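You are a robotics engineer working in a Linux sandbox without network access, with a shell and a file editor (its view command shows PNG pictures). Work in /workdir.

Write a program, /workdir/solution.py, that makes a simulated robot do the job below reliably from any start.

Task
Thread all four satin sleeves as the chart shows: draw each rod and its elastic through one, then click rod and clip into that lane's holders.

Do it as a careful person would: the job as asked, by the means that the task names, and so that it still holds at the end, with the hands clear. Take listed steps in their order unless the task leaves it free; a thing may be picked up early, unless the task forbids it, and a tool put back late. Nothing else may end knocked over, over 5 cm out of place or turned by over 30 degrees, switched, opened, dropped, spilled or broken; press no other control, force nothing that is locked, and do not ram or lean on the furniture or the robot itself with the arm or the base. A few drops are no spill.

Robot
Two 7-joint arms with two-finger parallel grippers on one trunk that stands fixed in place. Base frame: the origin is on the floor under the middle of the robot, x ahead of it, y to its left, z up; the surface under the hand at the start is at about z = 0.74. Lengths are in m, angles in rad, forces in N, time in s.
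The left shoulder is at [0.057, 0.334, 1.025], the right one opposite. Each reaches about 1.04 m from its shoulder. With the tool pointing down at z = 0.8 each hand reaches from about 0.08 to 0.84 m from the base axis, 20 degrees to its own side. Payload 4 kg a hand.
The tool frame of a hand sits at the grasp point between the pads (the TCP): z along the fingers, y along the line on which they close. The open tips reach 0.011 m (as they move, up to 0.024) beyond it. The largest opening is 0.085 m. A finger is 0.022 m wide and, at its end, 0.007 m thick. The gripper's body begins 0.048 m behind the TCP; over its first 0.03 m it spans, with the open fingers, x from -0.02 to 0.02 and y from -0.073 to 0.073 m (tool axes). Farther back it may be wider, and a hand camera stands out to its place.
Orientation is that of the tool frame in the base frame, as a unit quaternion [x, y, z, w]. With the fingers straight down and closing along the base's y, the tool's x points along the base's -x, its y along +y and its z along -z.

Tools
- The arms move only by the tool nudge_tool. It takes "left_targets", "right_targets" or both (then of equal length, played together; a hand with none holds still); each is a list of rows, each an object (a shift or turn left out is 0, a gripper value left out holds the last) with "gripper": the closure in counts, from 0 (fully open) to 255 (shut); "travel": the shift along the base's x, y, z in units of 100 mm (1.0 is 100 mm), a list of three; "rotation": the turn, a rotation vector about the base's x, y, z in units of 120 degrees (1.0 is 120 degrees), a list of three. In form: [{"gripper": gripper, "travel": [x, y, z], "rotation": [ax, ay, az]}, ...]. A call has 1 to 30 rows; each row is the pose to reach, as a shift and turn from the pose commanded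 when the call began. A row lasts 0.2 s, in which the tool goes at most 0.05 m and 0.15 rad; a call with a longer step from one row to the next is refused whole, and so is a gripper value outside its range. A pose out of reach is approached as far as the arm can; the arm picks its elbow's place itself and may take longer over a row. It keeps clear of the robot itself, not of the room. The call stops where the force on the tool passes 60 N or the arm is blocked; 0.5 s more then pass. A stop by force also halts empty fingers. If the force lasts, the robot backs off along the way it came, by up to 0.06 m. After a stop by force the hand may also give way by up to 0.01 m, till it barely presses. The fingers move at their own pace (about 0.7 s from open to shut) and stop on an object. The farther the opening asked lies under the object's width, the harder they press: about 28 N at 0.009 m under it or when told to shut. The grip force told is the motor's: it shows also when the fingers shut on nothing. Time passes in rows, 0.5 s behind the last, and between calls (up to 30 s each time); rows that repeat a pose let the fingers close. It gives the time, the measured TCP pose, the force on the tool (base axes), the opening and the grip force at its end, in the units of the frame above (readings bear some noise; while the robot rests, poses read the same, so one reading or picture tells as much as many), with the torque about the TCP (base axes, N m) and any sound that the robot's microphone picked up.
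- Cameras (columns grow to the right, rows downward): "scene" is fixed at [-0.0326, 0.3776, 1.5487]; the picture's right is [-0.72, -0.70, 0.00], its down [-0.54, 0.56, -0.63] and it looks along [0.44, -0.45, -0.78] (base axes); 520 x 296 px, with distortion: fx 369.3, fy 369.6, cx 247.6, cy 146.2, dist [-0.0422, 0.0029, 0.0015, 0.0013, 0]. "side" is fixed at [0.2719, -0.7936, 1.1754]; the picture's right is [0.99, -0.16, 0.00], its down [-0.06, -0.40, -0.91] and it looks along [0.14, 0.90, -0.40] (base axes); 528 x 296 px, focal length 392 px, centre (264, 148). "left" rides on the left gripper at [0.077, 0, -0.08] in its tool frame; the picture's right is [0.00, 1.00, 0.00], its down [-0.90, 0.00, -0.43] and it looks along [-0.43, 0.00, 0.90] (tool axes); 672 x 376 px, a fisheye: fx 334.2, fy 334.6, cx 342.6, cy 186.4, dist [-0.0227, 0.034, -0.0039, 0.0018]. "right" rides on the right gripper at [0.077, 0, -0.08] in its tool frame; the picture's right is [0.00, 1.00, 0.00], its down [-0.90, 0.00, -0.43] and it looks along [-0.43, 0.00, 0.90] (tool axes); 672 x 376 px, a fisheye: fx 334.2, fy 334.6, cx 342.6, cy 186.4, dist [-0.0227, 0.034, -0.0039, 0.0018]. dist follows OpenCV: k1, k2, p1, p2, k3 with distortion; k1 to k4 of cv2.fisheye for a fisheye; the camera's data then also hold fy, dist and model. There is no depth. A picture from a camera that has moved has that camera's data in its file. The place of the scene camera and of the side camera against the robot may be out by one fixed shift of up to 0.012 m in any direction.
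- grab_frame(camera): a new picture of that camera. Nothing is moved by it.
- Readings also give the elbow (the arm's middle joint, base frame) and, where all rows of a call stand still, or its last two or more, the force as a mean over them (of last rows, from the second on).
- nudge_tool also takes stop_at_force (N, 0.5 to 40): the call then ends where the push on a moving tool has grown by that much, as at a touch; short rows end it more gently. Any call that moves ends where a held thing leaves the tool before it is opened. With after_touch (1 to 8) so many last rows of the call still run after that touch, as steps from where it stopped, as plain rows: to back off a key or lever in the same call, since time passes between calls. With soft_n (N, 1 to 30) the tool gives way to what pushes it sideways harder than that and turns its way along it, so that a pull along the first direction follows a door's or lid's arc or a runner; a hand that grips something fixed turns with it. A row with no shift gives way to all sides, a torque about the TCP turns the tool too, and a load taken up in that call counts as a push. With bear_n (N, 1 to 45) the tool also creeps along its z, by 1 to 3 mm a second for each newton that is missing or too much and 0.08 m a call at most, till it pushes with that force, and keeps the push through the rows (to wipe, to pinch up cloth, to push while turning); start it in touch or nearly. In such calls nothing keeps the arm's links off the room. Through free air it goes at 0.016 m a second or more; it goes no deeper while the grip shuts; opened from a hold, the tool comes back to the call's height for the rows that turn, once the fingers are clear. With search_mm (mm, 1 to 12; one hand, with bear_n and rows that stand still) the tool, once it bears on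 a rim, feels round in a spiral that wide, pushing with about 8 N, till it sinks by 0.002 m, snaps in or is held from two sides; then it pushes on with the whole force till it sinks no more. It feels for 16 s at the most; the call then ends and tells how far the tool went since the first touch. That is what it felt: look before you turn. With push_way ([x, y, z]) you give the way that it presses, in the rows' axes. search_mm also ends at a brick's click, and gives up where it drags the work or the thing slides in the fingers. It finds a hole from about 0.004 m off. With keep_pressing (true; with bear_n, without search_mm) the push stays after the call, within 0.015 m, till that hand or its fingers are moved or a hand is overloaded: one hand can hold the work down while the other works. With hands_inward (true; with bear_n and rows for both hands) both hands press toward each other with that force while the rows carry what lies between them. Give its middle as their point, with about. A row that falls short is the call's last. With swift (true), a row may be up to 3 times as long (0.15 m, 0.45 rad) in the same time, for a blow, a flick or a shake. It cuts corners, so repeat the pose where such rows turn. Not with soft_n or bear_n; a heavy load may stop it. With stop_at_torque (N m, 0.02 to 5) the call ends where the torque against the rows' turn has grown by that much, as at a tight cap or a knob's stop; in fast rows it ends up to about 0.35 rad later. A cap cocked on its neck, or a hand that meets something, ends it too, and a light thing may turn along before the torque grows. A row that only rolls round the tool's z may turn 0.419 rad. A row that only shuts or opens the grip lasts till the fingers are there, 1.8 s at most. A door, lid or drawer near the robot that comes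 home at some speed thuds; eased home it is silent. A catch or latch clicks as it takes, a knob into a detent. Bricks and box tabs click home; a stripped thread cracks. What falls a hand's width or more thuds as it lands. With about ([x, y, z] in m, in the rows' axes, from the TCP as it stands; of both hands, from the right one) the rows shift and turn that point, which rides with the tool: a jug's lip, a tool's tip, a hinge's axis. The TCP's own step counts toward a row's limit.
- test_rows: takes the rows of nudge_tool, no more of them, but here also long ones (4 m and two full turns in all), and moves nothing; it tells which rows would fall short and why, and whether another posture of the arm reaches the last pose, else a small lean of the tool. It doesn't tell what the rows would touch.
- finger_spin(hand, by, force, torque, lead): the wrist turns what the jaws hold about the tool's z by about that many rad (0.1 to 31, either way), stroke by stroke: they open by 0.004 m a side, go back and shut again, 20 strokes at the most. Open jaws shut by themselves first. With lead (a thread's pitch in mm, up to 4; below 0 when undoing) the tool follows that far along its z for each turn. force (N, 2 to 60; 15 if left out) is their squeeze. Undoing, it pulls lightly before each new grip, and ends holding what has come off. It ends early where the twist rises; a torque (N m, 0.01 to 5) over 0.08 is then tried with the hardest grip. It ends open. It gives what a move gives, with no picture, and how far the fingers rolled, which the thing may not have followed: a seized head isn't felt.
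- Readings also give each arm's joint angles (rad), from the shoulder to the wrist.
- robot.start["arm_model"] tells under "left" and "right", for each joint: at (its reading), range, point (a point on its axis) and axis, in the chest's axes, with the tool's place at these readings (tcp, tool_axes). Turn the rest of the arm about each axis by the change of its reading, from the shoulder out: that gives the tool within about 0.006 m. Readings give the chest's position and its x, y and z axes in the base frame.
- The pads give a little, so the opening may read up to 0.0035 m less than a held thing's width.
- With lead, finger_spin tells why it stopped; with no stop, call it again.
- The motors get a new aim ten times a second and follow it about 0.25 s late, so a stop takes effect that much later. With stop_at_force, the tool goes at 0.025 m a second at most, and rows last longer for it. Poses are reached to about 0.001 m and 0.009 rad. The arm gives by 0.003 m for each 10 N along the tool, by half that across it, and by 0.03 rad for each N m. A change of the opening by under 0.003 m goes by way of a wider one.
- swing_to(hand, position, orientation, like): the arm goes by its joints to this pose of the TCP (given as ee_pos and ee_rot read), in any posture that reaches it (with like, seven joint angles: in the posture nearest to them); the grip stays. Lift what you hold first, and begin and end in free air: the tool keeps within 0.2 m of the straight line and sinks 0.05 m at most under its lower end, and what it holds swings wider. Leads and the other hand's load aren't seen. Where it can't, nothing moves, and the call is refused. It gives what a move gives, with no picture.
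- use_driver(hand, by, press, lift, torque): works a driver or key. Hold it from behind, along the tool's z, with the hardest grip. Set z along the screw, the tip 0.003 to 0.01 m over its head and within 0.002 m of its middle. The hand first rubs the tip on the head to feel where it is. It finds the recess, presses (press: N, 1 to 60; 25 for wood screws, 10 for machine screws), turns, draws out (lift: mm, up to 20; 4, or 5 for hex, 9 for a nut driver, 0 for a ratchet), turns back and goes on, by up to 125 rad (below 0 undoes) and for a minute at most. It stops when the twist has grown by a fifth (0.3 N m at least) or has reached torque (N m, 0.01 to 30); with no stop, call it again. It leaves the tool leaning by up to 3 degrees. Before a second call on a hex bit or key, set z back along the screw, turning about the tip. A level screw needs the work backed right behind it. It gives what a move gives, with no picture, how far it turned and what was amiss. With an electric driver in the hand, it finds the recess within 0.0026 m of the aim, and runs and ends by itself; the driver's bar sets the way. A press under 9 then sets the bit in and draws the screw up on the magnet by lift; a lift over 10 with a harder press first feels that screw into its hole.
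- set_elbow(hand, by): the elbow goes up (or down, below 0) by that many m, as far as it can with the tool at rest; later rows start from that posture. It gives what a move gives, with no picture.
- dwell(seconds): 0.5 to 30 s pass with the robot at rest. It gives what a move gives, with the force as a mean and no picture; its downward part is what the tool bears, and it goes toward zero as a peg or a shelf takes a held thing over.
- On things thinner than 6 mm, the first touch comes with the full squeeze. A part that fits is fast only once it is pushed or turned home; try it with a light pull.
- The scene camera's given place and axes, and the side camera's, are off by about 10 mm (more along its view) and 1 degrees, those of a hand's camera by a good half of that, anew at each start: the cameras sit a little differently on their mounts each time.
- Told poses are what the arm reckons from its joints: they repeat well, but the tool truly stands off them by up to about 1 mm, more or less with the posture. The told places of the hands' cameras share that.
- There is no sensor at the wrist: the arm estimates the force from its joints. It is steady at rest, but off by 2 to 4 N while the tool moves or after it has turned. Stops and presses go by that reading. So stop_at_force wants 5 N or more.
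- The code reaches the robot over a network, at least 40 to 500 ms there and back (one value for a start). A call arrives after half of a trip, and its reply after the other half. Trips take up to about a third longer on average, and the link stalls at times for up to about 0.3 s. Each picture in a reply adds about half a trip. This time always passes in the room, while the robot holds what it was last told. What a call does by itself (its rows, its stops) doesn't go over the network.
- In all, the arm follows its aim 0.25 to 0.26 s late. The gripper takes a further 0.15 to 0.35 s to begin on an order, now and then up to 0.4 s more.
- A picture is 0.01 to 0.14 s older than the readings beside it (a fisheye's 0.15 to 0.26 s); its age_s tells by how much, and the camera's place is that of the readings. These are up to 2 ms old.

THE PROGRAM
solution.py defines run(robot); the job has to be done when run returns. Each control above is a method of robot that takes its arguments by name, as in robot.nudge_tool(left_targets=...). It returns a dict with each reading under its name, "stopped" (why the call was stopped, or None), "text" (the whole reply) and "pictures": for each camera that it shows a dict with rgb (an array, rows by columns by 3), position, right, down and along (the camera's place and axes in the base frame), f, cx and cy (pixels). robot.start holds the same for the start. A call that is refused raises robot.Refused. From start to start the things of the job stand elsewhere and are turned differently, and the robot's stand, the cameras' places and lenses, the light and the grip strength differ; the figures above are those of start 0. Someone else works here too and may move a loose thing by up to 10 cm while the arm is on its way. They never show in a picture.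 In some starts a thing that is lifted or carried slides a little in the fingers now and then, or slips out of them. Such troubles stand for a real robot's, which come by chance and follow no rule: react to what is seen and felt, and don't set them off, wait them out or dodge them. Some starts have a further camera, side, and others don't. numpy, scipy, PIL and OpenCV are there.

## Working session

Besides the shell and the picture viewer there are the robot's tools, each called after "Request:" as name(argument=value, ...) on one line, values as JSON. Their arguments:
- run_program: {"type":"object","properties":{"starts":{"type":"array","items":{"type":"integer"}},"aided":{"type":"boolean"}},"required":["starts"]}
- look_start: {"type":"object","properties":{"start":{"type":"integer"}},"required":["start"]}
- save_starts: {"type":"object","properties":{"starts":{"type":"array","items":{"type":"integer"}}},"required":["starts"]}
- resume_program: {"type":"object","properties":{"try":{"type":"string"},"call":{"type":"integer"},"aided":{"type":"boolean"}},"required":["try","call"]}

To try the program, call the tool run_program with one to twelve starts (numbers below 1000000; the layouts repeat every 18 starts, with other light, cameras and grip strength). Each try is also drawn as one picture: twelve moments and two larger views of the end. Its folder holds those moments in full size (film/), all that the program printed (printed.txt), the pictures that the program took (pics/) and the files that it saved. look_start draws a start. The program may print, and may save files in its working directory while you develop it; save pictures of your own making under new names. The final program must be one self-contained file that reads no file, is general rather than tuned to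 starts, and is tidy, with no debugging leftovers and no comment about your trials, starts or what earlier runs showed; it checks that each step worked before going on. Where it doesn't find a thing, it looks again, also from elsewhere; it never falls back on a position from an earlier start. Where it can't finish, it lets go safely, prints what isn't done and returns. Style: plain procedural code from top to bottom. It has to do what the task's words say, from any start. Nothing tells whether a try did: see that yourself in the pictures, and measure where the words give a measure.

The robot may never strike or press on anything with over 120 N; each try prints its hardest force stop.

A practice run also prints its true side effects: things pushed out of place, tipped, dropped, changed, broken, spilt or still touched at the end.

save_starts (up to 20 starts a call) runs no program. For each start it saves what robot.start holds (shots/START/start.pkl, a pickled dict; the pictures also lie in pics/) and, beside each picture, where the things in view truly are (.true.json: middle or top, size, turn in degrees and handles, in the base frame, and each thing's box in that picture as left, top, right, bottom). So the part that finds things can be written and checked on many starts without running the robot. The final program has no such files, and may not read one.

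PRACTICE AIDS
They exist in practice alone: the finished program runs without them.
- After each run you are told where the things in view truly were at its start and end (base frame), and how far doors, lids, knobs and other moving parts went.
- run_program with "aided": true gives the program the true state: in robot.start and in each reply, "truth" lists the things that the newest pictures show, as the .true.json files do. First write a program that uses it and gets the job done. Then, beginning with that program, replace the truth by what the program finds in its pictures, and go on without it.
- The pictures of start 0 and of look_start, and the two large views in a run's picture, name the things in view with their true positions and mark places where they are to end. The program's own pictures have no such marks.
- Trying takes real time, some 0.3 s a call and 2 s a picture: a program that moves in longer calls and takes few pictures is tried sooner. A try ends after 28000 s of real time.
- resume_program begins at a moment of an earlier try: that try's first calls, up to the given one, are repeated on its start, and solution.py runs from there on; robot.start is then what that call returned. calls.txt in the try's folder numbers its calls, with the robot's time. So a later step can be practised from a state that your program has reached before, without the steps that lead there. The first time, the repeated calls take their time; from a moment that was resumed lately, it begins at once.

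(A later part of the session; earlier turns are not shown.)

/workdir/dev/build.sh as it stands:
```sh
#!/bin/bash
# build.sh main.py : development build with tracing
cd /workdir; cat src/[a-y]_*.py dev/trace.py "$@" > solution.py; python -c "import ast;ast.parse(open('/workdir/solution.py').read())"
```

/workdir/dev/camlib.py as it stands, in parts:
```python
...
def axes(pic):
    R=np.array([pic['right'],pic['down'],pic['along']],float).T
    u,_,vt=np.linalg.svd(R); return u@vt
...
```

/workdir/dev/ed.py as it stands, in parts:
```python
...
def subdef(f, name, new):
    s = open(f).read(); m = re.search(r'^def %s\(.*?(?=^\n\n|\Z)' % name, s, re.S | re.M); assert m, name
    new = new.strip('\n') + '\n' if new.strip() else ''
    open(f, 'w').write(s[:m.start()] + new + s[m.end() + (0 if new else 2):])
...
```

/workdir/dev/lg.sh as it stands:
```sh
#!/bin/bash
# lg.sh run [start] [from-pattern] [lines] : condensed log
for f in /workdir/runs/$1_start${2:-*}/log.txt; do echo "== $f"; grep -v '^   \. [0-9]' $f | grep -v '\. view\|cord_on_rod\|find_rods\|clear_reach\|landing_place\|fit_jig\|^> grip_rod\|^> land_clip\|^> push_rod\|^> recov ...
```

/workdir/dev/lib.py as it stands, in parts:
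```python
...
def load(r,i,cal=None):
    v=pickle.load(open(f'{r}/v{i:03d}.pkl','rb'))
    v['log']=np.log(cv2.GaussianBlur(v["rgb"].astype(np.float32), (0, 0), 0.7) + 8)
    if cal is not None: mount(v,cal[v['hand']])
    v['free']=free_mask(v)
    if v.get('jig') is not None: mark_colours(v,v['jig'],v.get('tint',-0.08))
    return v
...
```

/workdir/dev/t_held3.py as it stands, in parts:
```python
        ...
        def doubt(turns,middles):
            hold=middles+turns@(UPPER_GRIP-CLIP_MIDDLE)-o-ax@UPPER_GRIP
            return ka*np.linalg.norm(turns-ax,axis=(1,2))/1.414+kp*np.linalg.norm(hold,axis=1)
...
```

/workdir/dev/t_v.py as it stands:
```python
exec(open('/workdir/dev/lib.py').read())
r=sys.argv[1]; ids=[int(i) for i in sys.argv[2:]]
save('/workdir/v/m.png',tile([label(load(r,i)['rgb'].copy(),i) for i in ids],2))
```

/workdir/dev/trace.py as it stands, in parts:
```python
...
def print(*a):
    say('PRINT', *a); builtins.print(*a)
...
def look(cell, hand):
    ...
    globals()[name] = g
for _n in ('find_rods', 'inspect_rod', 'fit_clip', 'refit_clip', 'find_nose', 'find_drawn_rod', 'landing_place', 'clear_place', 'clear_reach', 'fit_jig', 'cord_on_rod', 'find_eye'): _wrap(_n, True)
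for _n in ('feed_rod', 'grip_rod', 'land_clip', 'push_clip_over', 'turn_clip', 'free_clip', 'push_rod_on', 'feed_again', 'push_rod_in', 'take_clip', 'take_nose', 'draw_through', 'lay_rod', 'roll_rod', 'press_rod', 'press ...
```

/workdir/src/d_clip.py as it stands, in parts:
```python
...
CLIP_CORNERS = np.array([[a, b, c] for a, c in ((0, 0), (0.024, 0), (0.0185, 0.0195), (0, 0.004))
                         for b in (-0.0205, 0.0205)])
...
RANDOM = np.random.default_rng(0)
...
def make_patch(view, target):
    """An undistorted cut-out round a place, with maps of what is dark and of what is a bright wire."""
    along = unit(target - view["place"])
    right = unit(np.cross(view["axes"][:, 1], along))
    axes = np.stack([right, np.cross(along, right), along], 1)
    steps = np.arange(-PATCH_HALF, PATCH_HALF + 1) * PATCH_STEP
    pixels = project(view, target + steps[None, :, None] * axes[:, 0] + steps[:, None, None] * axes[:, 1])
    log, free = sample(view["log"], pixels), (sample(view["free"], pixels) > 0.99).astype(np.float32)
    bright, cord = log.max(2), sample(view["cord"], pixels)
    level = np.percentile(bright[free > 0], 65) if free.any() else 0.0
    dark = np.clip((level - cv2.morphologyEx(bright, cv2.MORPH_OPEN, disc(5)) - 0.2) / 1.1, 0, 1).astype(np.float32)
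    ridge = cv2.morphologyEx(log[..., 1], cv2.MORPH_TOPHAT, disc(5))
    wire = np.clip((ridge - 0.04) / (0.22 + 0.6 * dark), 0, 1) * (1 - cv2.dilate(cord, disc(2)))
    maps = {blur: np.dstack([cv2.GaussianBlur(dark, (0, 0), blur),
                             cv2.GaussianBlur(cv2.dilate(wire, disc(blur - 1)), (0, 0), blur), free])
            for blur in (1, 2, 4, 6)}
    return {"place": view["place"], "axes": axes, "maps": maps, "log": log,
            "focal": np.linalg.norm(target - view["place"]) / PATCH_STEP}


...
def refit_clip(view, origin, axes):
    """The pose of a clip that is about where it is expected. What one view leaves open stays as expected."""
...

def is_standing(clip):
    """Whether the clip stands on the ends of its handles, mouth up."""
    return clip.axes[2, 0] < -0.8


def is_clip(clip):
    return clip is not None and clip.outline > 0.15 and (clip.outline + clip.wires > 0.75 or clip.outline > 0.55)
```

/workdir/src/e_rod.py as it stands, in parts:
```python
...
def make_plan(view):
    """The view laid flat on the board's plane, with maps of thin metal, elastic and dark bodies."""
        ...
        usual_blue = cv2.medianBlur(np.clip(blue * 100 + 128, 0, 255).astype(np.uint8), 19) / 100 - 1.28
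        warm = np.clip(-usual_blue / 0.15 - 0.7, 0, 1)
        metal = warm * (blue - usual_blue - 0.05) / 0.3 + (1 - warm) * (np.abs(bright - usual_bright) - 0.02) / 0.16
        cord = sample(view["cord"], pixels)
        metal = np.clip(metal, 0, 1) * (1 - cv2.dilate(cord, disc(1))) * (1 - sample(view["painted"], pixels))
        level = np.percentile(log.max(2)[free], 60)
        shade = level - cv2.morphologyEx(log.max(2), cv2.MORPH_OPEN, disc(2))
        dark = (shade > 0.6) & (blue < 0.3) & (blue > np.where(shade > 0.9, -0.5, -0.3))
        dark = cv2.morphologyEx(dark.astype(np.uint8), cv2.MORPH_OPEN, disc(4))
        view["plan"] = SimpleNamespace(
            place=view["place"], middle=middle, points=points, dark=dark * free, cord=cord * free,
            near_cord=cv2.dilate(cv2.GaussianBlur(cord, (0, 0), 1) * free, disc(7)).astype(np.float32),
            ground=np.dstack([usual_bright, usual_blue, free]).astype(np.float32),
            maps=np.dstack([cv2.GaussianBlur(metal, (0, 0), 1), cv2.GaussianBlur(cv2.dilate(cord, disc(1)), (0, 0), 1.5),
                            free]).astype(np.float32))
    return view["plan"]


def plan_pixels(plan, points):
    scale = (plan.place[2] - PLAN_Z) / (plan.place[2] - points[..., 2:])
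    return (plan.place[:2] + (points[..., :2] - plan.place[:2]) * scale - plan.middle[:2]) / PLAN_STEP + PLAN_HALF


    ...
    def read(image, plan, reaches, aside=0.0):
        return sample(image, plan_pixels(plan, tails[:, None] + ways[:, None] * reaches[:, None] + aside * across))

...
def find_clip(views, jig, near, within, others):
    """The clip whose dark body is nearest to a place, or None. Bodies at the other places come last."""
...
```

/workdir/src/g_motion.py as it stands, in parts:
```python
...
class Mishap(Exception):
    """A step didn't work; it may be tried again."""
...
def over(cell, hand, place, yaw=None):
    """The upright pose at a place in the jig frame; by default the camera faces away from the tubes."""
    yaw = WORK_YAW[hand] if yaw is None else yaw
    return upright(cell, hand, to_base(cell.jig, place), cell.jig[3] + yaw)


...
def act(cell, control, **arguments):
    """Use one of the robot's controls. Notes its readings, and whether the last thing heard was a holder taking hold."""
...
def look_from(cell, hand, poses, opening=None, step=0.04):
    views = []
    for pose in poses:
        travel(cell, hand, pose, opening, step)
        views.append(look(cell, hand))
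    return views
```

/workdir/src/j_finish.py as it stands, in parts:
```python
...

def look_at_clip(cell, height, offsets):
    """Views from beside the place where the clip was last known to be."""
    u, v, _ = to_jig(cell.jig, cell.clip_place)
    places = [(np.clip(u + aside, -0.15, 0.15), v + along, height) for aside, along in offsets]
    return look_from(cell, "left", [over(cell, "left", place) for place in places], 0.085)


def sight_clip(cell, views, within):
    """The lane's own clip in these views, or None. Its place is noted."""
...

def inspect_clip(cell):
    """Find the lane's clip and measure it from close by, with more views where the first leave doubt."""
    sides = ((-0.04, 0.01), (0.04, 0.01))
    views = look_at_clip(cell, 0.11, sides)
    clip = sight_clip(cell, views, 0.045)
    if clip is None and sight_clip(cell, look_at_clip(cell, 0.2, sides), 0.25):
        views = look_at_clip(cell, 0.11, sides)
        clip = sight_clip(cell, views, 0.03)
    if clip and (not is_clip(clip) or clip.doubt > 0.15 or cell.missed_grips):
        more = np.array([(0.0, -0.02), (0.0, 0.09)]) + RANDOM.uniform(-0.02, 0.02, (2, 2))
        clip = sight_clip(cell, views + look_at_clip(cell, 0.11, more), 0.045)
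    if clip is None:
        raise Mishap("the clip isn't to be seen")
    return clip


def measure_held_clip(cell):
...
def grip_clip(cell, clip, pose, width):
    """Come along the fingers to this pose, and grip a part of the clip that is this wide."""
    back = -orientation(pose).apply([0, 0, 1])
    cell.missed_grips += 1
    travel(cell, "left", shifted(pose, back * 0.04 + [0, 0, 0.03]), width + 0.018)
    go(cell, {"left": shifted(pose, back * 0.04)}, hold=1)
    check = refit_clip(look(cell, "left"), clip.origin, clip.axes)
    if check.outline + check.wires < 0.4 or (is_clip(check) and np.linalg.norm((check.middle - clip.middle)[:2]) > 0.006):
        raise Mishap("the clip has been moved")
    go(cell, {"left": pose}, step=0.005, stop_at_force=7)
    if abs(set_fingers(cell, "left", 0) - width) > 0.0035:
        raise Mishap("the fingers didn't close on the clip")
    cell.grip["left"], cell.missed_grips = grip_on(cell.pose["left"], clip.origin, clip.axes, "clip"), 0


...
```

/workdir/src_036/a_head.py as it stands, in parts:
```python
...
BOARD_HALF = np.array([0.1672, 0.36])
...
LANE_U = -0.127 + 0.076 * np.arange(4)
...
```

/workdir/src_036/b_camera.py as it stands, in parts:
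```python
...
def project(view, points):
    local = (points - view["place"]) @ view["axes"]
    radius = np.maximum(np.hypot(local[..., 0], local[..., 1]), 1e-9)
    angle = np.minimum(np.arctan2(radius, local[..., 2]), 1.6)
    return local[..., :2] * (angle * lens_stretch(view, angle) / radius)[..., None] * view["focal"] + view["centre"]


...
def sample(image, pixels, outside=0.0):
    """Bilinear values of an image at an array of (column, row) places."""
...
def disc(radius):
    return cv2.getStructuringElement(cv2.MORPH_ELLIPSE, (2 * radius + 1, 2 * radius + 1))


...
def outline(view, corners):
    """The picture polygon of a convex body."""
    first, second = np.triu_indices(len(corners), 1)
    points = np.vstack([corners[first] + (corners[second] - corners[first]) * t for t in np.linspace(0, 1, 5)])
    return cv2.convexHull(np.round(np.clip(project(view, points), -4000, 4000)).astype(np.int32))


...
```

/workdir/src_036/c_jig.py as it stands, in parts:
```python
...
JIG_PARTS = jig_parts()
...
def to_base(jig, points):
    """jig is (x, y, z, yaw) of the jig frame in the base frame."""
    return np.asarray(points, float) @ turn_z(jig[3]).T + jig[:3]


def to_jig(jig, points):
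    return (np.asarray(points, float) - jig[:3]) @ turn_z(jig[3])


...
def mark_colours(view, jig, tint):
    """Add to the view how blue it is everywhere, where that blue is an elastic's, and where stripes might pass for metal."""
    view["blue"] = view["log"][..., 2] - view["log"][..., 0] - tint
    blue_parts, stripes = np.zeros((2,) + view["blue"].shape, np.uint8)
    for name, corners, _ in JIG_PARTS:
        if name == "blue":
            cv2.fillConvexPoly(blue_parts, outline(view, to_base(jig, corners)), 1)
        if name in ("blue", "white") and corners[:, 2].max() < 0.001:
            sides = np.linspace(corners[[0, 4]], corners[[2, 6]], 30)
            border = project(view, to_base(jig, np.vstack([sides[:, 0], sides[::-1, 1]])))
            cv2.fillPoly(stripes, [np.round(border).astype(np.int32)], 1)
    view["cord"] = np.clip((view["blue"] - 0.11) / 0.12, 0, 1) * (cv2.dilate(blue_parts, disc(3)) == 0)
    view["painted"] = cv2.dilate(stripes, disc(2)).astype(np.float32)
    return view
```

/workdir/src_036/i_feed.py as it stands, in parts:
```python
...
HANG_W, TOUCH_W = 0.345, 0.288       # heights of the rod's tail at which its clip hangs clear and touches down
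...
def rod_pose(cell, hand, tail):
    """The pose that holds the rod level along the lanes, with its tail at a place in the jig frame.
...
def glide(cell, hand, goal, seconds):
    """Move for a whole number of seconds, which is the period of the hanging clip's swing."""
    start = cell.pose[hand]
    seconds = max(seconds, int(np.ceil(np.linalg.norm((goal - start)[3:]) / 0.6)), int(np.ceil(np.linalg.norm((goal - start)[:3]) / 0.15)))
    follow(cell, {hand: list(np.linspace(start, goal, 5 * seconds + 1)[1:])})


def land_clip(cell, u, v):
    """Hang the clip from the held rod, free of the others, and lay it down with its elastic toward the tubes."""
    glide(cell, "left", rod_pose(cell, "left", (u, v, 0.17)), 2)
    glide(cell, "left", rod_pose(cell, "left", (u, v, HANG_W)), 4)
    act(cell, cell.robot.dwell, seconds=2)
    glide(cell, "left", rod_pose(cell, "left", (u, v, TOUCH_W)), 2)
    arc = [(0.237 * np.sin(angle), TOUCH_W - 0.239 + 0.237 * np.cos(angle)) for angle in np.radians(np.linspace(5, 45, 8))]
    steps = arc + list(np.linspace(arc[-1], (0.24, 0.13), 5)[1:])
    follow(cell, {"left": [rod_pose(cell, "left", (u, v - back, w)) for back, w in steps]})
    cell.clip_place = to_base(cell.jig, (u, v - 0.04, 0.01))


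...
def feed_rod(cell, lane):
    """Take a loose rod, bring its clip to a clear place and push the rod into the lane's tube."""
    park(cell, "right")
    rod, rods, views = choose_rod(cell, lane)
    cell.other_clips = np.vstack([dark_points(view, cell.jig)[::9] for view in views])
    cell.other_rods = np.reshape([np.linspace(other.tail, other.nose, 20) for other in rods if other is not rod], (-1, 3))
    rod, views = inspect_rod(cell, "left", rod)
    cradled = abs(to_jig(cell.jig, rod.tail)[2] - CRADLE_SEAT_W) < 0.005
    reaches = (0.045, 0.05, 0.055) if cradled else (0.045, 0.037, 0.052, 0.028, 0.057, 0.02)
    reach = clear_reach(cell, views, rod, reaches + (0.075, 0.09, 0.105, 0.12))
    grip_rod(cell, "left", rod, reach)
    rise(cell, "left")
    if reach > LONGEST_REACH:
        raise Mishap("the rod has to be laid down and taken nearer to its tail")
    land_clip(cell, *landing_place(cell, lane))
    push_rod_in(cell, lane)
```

View /workdir/v/m.png

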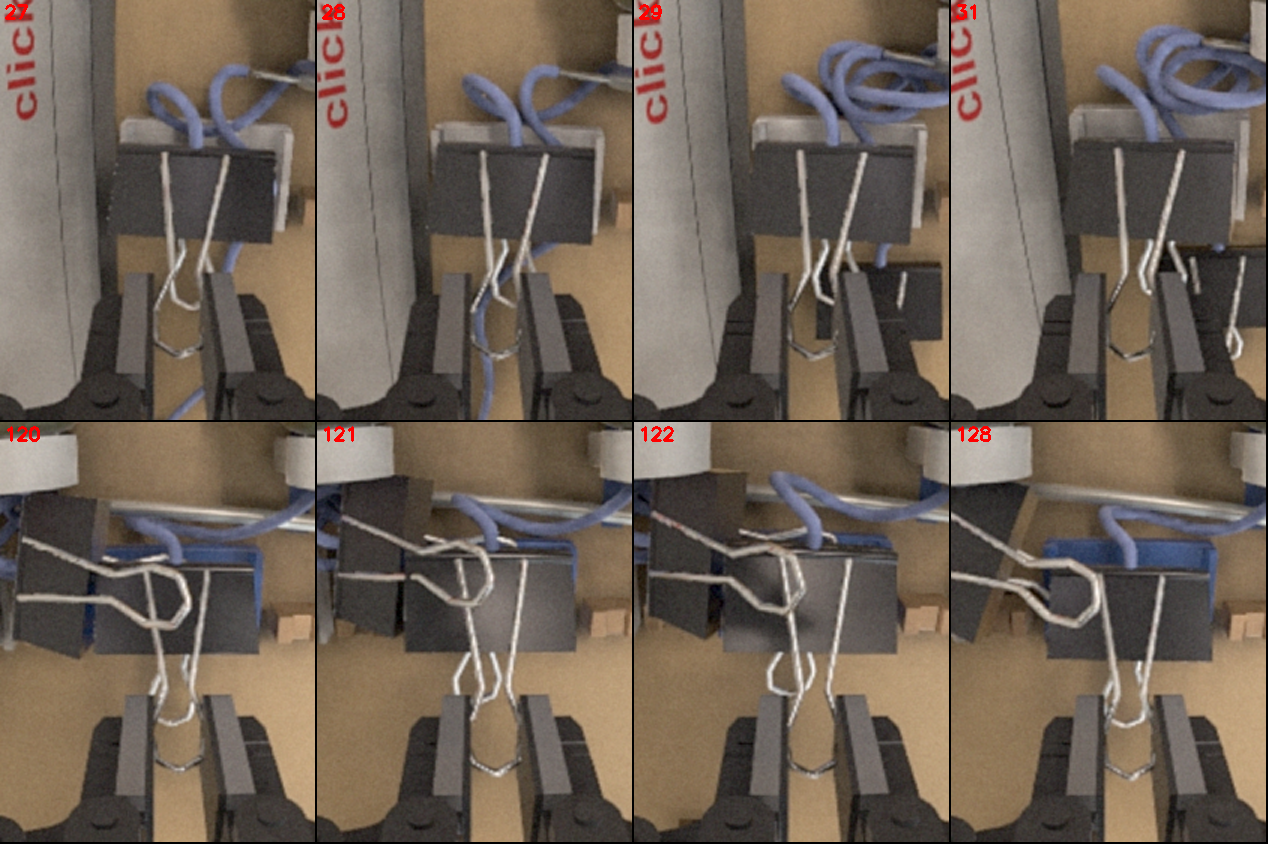

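```bash
cd /workdir && python3 - <<'EOF'
exec(open('/workdir/dev/lib.py').read())
r='runs/038_start7'
for i in (14,17,18,19,21,22,26,27,29):
    v=load(r,i); print(i,v['hand'],v['time'],[(t['name'][-4:],(to_jig(v['jig'],t['centre'])*1000).round().astype(int).tolist()) for t in v['truth'] if t['name'] in('jig rod','stop clip')])
EOF
W=130 dev/lg.sh 038 7 . 12; python3 dev/t_v.py runs/038_start7 15 17 18 27
```

```text
14 left 52.5 [('clip', [-138, 403, 7]), (' rod', [-128, 134, 14]), ('clip', [25, 367, 18]), (' rod', [-52, 134, 14]), ('clip', [195, 262, 12]), (' rod', [24, 134, 14]), ('clip', [131, 367, 18]), (' rod', [100, 134, 14])]
17 left 120.2 [('clip', [-138, 403, 7]), (' rod', [-128, 134, 14]), ('clip', [8, 366, 16]), (' rod', [-52, 134, 14]), ('clip', [195, 262, 12]), (' rod', [24, 134, 14]), ('clip', [-72, 245, 19]), (' rod', [101, 7, 30])]
18 left 127.7 [('clip', [-138, 403, 7]), (' rod', [-128, 134, 14]), ('clip', [8, 366, 16]), (' rod', [-52, 134, 14]), ('clip', [195, 262, 12]), (' rod', [25, 134, 15]), ('clip', [-72, 245, 65]), (' rod', [101, 7, 30])]
19 right 130.8 [('clip', [-138, 403, 7]), (' rod', [-128, 134, 14]), ('clip', [8, 366, 16]), (' rod', [-52, 134, 14]), ('clip', [195, 262, 12]), (' rod', [25, 134, 15]), ('clip', [-72, 245, 65]), (' rod', [101, 7, 30])]
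21 right 138.1 [('clip', [-138, 403, 7]), (' rod', [-128, 134, 14]), ('clip', [8, 366, 16]), (' rod', [-52, 134, 14]), ('clip', [195, 262, 12]), (' rod', [25, 134, 15]), ('clip', [-72, 245, 65]), (' rod', [100, 7, 30])]
22 right 175.4 [('clip', [-138, 403, 7]), (' rod', [-128, 134, 14]), ('clip', [8, 366, 16]), (' rod', [-52, 134, 14]), ('clip', [195, 262, 12]), (' rod', [65, 74, 15]), ('clip', [140, 141, 87]), (' rod', [100, -93, 25])]
26 right 188.1 [('clip', [-138, 403, 7]), (' rod', [-129, 134, 14]), ('clip', [8, 366, 16]), (' rod', [-53, 134, 14]), ('clip', [195, 261, 12]), (' rod', [65, 73, 15]), ('clip', [139, 141, 87]), (' rod', [100, -93, 25])]
27 left 213.3 [('clip', [-138, 403, 7]), (' rod', [-129, 134, 14]), ('clip', [8, 366, 16]), (' rod', [-53, 134, 14]), ('clip', [195, 261, 12]), (' rod', [52, 52, 5]), ('clip', [139, 91, 39]), (' rod', [102, -165, 35])]
29 left 238.2 [('clip', [-138, 403, 7]), (' rod', [-128, 134, 14]), ('clip', [9, 367, 16]), (' rod', [-52, 134, 14]), ('clip', [122, 134, 19]), (' rod', [52, 50, 5]), ('clip', [138, 90, 39]), (' rod', [102, -165, 35])]
== /workdir/runs/038_start7/log.txt
> feed_rod 3
  = inspect_rod [rod [100.4, 210.1, 13.3]>[100.4, 60.1, 13.4] 0.67 0.61 err [0.7, 0.6, -0.5] yaw 0.2, []]
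> take_clip 3
  = fit_clip clip [-50.7, 231.3, -1.0] yaw -37 tilt 1 sc 0.76 0.88 err [0.4, 1.3, -0.5] true -36.0 0
  = refit_clip clip [-51.1, 230.2, -1.5] yaw -37 tilt 1 sc 0.75 0.85 err [0.2, 0.0, -0.7] true -36.0 0
  = refit_clip clip [-52.1, 230.6, 43.4] yaw -37 tilt 3 sc 0.83 0.51 err [0.0, 0.3, -0.8] true -37.0 0
> take_nose 3
  = find_nose rod [108.3, 83.3, 30.0]>[99.3, -66.4, 30.0] 1.35 0.00 err [3.4, 1.2, 0.2] yaw -3.3
> FAULT rod in tube
PRINT white lane: injected
> take_nose 3
  = find_drawn_rod rod [101.5, -28.7, 27.8]>[100.6, -178.5, 22.2] 0.27 0.00 err [1.1, -10.5, 0.2] yaw -0.2
```

View /workdir/v/m.png

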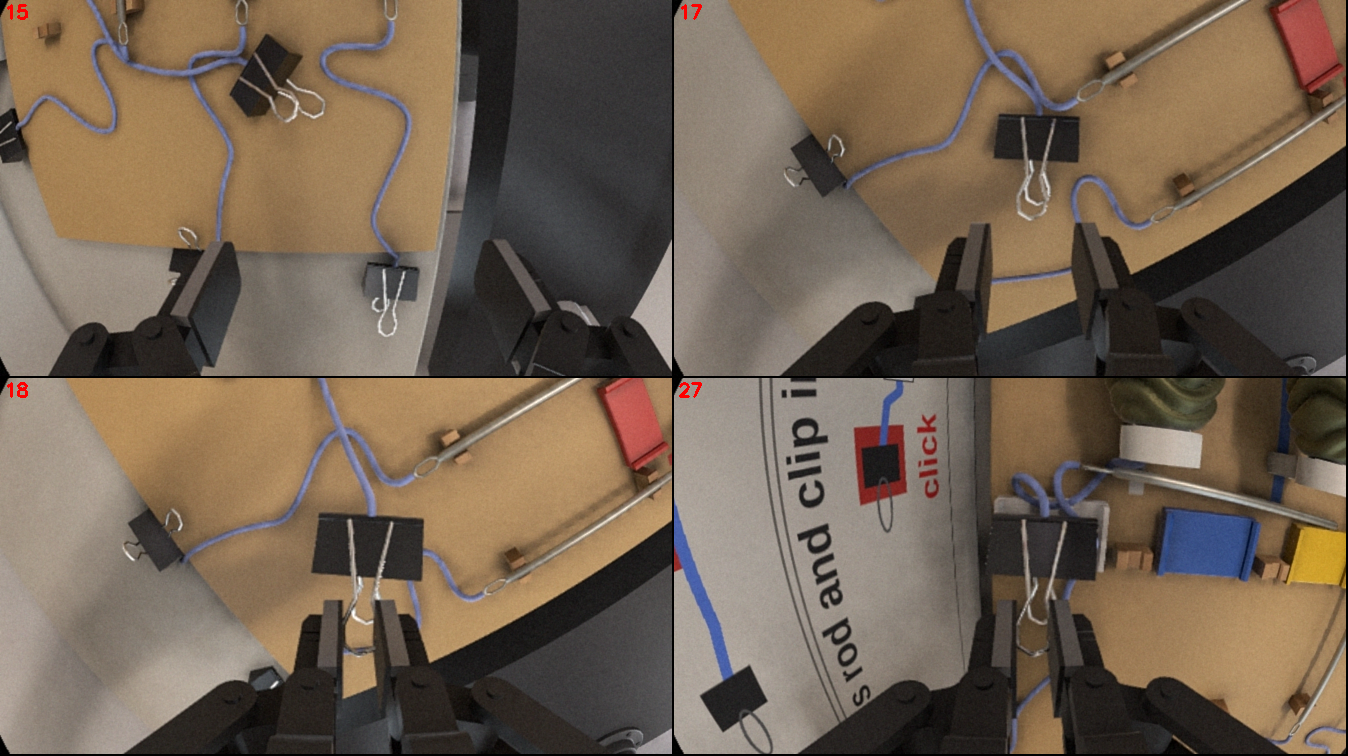

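```bash
cd /workdir && sed -n '/FAULT clip1/,$p' runs/038_start3/log.txt | grep -v "fit_jig\|^   \. [0-9]" | head -36 | cut -c1-135
```

```text
> FAULT clip1
PRINT yellow lane: injected
> recover
> take_clip 1
   . view 88 left
   . view 89 left
  = fit_clip clip [-42.4, 41.5, 0.5] yaw -101 tilt 25 sc 0.35 0.61 err [-0.5, 1.3, 1.3] true -101.0 25
   . view 90 left
  = refit_clip clip [-41.6, 42.8, 0.6] yaw -100 tilt 25 sc 0.18 0.13 err [-0.0, 2.3, 1.5] true -101.0 25
PRINT yellow lane: the clip has been moved
> recover
> take_clip 1
   . view 91 left
   . view 92 left
  = fit_clip clip [-45.4, 6.2, 44.3] yaw 73 tilt 144 sc 0.32 0.01 err [-19.9, -61.6, -9.4] true -101.0 25
  = fit_clip clip [-45.3, -12.9, 6.1] yaw 76 tilt 48 sc 0.09 0.31 err [-11.6, -70.4, 10.1] true -101.0 25
  = fit_clip clip [-45.2, 6.0, 44.3] yaw 72 tilt 143 sc 0.31 0.01 err [-20.0, -61.5, -9.5] true -101.0 25
   . view 93 left
   . view 94 left
  = fit_clip clip [-42.1, 41.0, 1.6] yaw -101 tilt 24 sc 0.38 0.46 err [-0.1, 1.2, 2.1] true -101.0 25
   . view 95 left
   . view 96 left
  = fit_clip clip [-45.6, 6.0, 44.3] yaw 73 tilt 144 sc 0.32 -0.01 err [-20.0, -61.9, -9.4] true -101.0 25
PRINT yellow lane: the clip isn't to be seen
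> recover
> take_clip 1
   . view 97 left
   . view 98 left
  = fit_clip clip [-42.6, 35.3, 7.5] yaw -98 tilt 118 sc 0.21 0.61 err [1.3, 9.0, -6.6] true -101.0 25
   . view 99 left
   . view 100 left
  = fit_clip clip [-42.8, 35.3, 7.5] yaw -99 tilt 118 sc 0.17 0.62 err [1.2, 9.1, -7.0] true -101.0 25
> push_clip_over
   . view 101 left
   . view 102 left
  = fit_clip clip [-47.7, 8.7, 51.2] yaw 80 tilt 143 sc 0.30 -0.07 err [-15.3, -55.4, -6.5] true -101.0 25
```

```bash
cd /workdir && python3 dev/t_v.py runs/038_start3 88 89 90 91
```

```text
(no output)
```

View /workdir/v/m.png

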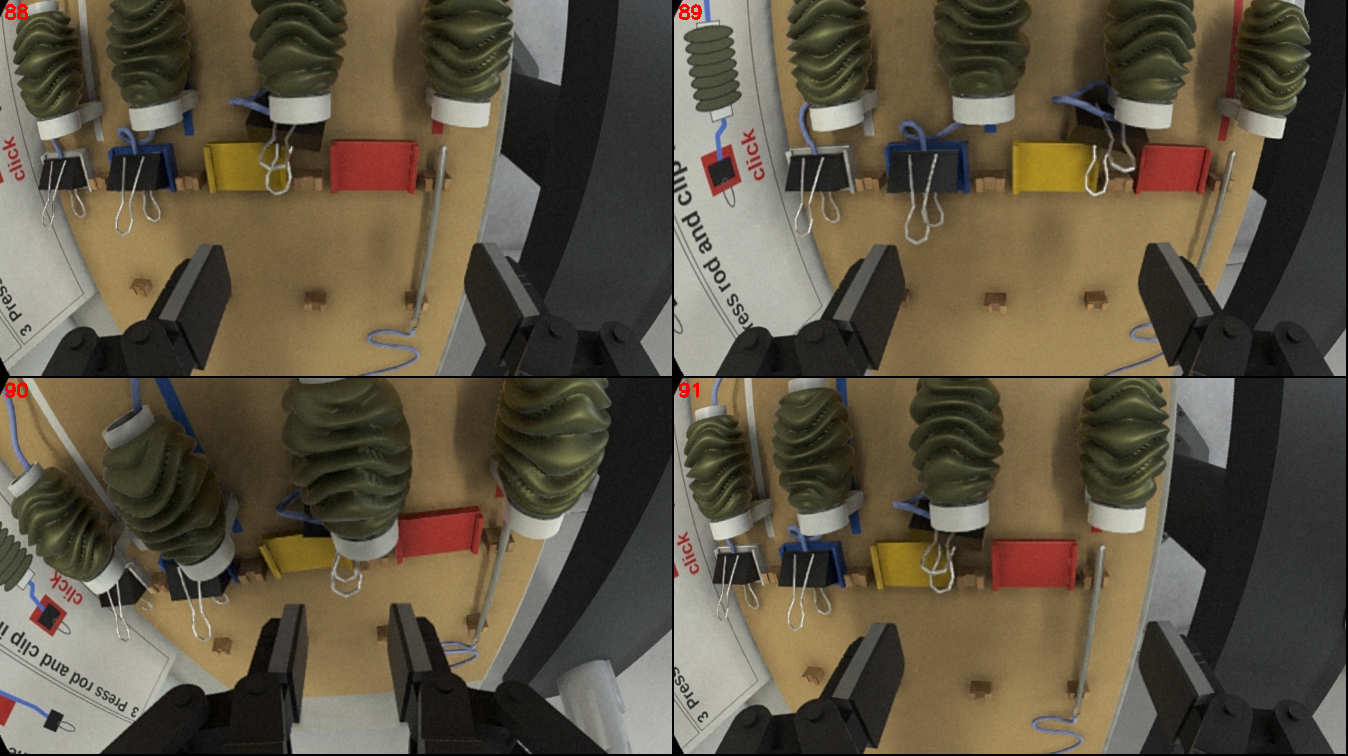

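```bash
cd /workdir && python3 - <<'EOF'
import sys; sys.path.insert(0,'/workdir/dev'); from ed import *
sub(C,'''    """Add to the view how blue it is everywhere, where that blue is an elastic's, and where stripes might pass for metal."""''',
'''    """Add to the view how blue it is, where that blue is an elastic's, where stripes might pass for metal and what the tubes hide."""''')
sub(C,'''    blue_parts, stripes = np.zeros((2,) + view["blue"].shape, np.uint8)
    for name, corners, _ in JIG_PARTS:
        if name == "blue":
            cv2.fillConvexPoly(blue_parts, outline(view, to_base(jig, corners)), 1)
''','''    blue_parts, stripes, tubes = np.zeros((3,) + view["blue"].shape, np.uint8)
    for name, corners, _ in JIG_PARTS:
        if name == "blue":
            cv2.fillConvexPoly(blue_parts, outline(view, to_base(jig, corners)), 1)
        if name in ("tube", "sleeve") and corners[:, 2].min() > 0:
            cv2.fillConvexPoly(tubes, outline(view, to_base(jig, corners)), 1)
''')
sub(C,'''    view["painted"] = cv2''','''    view["open"] = view["free"] * (1 - cv2.dilate(tubes, disc(2))).astype(np.float32)
    view["painted"] = cv2''')
sub(D,'(sample(view["free"], pixels) > 0.99).astype','(sample(view["open"], pixels) > 0.99).astype')
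sub(E,'''        dark = cv2.morphologyEx(dark.astype(np.uint8), cv2.MORPH_OPEN, disc(4))
''','''        dark = cv2.morphologyEx(dark.astype(np.uint8), cv2.MORPH_OPEN, disc(4)) * (sample(view["open"], pixels) > 0.99)
''')
subdef(J,'look_at_clip','''
def look_at_clip(cell, height, stations):
    """Views from beside the place where the clip was last known to be; a station is an offset and a yaw."""
    u, v, _ = to_jig(cell.jig, cell.clip_place)
    poses = [over(cell, "left", (np.clip(u + aside, -0.15, 0.15), v + along, height), yaw) for aside, along, yaw in stations]
    return look_from(cell, "left", poses, 0.085)
''')
subdef(J,'inspect_clip','''
def inspect_clip(cell):
    """Find the lane's clip and measure it from close by, with more views where the first leave doubt."""
    sides = ((-0.04, 0.01, np.pi / 2), (0.04, 0.01, np.pi / 2))
    for _ in range(2):
        views = look_at_clip(cell, 0.11, sides)
        clip = sight_clip(cell, views, 0.045)
        if not is_clip(clip) or clip.doubt > 0.15 or cell.missed_grips:
            more = np.array([(0.02, 0.055, np.pi / 2), (0.0, 0.055, 0.7)]) + RANDOM.uniform(-1, 1, (2, 3)) * [0.025, 0.01, 0.15]
            clip = sight_clip(cell, views + look_at_clip(cell, 0.11, more), 0.045)
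        if clip:
            return clip
        if sight_clip(cell, look_at_clip(cell, 0.2, sides + ((0.0, 0.07, 0.7),)), 0.25) is None:
            break
    raise Mishap("the clip isn't to be seen")
''')
sub(J,'''    check = refit_clip(look(cell, "left"), clip.origin, clip.axes)
    if check.outline + check.wires < 0.4 or (is_clip(check) and np.linalg.norm((check.middle - clip.middle)[:2]) > 0.006):
        raise Mishap("the clip has been moved")
''','''    if not clip_is_there(look(cell, "left"), clip):
        raise Mishap("the clip has been moved")
''')
sub(D,'''def is_standing(''','''def clip_is_there(view, clip):
    """Whether the view shows the clip where it was, as far as it isn't hidden."""
    if sample(view["open"], project(view, clip.origin + CLIP_CORNERS @ clip.axes.T)).mean() < 0.6:
        return True
    check = refit_clip(view, clip.origin, clip.axes)
    moved = is_clip(check) and np.linalg.norm((check.middle - clip.middle)[:2]) > 0.006
    return check.outline + check.wires > 0.4 and not moved


def is_standing(''')
subdef(I,'landing_place','''
def landing_place(cell, lane, clutter):
    """A place near the lane and off the clutter, where the clip can be set down and tipped toward the tubes."""
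    points = to_jig(cell.jig, clutter)[:, :2]
    clutter = cKDTree(np.vstack([points[(points[:, 1] > 0.22) & (np.abs(points[:, 0]) < BOARD_HALF[0])], [[1, 1]]]))

    def room(place):
        track = np.stack([np.full(8, place[0]), place[1] + np.linspace(-0.06, 0.015, 8)], 1)
        aside = place[0] - LANE_U[lane]
        return min(clutter.query(track)[0].min(), 0.06) - max(0.05 * aside, -0.25 * aside) - 0.3 * abs(place[1] - 0.32)

    return max(itertools.product(np.arange(0.09, max(-0.095, 0.3 - cell.jig[0]), -0.01), (0.29, 0.305, 0.32)), key=room)
''')
sub(I,'''def land_clip(cell, u, v):
    """Hang the clip from the held rod, free of the others, and lay it down with its elastic toward the tubes."""
    glide(cell, "left", rod_pose(cell, "left", (u, v, 0.17)), 2)
    glide(cell, "left", rod_pose(cell, "left", (u, v, HANG_W)), 4)
    act(cell, cell.robot.dwell, seconds=2)
''','''def still_dark(view, places):
    """Those of the places at which the view shows a dark body too, or which it doesn't show."""
    plan = make_plan(view)
    near_dark = cv2.dilate(plan.dark.astype(np.float32), disc(15)) + 1 - plan.maps[..., 2]
    return places[sample(near_dark, plan_pixels(plan, places)) > 0.5]


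def land_clip(cell, lane):
    """Hang the clip from the held rod, free of the others, and lay it down with its elastic toward the tubes."""
    u, v = landing_place(cell, lane, cell.other_rods)
    glide(cell, "left", rod_pose(cell, "left", (u, v, 0.17)), 2)
    glide(cell, "left", rod_pose(cell, "left", (u, v, HANG_W)), 4)
    cell.other_clips = still_dark(look(cell, "left"), cell.other_clips)
    u, v = landing_place(cell, lane, np.vstack([cell.other_clips, cell.other_rods]))
    glide(cell, "left", rod_pose(cell, "left", (u, v, HANG_W)), 2)
''')
sub(I,"land_clip(cell, *landing_place(cell, lane))","land_clip(cell, lane)")
EOF
cat src/b_camera.py | sed -n '/^def sample/,/^def /p;/^def outline/,/^def /p'; cat > dev/t_hid.py <<'EOF'
exec(open('/workdir/dev/lib.py').read())
for r,idss,near in (('038_start3',[(88,89),(91,92),(97,98),(97,98,99,100),(101,102)],(-0.04,0.055,0.012)),('037_start14',[(80,81),(83,84),(86,87),(89,90)],(0,0.055,0.012))):
  for ids in idss:
    V=[load('runs/'+r,i) for i in ids]; j=V[-1]['jig']
    c=find_clip(V,j,to_base(j,near),0.045,np.zeros((0,3)))
    print(r,ids,c and ((to_jig(j,c.origin)*1000).round(),round(np.degrees(np.arccos(c.axes[2,2]))),round(c.outline,2),round(c.wires,2),round(c.doubt,2)))
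EOF
python3 dev/t_hid.py
```

```text
def sample(image, pixels, outside=0.0):
    """Bilinear values of an image at an array of (column, row) places."""
    flat = np.asarray(pixels, np.float32).reshape(-1, 2)
    count = len(flat)
    flat = np.concatenate([flat, np.zeros((1024 - count % 1024, 2), np.float32)]).reshape(-1, 1024, 2)
    values = cv2.remap(image, flat, None, cv2.INTER_LINEAR, borderValue=[outside] * 3)
    return values.reshape((-1,) + image.shape[2:])[:count].reshape(np.shape(pixels)[:-1] + image.shape[2:])


def disc(radius):
def outline(view, corners):
    """The picture polygon of a convex body."""
    first, second = np.triu_indices(len(corners), 1)
    points = np.vstack([corners[first] + (corners[second] - corners[first]) * t for t in np.linspace(0, 1, 5)])
    return cv2.convexHull(np.round(np.clip(project(view, points), -4000, 4000)).astype(np.int32))


def free_mask(view, margin=2):
038_start3 (88, 89) (array([-43.,  41.,   1.]), 24, np.float64(0.47), np.float64(0.79), np.float64(0.0))
038_start3 (91, 92) (array([-42.,  41.,   1.]), 24, np.float64(0.37), np.float64(0.8), np.float64(0.0))
038_start3 (97, 98) (array([-42.,  41.,   2.]), 24, np.float64(0.34), np.float64(0.77), np.float64(0.0))
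038_start3 (97, 98, 99, 100) (array([-42.,  41.,   1.]), 25, np.float64(0.3), np.float64(0.75), np.float64(0.0))
038_start3 (101, 102) (array([-41.,  37.,   6.]), 61, np.float64(0.47), np.float64(0.49), np.float64(0.03))
037_start14 (80, 81) (array([-10.,  58.,   7.]), 126, np.float64(0.43), np.float64(0.68), np.float64(0.0))
037_start14 (83, 84) (array([-10.,  58.,   7.]), 125, np.float64(0.46), np.float64(0.66), np.float64(0.0))
037_start14 (86, 87) (array([-10.,  59.,   7.]), 125, np.float64(0.49), np.float64(0.64), np.float64(0.0))
037_start14 (89, 90) (array([-10.,  59.,   6.]), 125, np.float64(0.41), np.float64(0.6), np.float64(0.0))
```

```bash
cd /workdir && dev/build.sh && python3 -c "import ast;ast.parse(open('solution.py').read())" && rm -rf runs/02[0-9]_* && df -h /workdir | tail -1
```

```text
/dev/vda        252G  8.2G   74G  11% /
```

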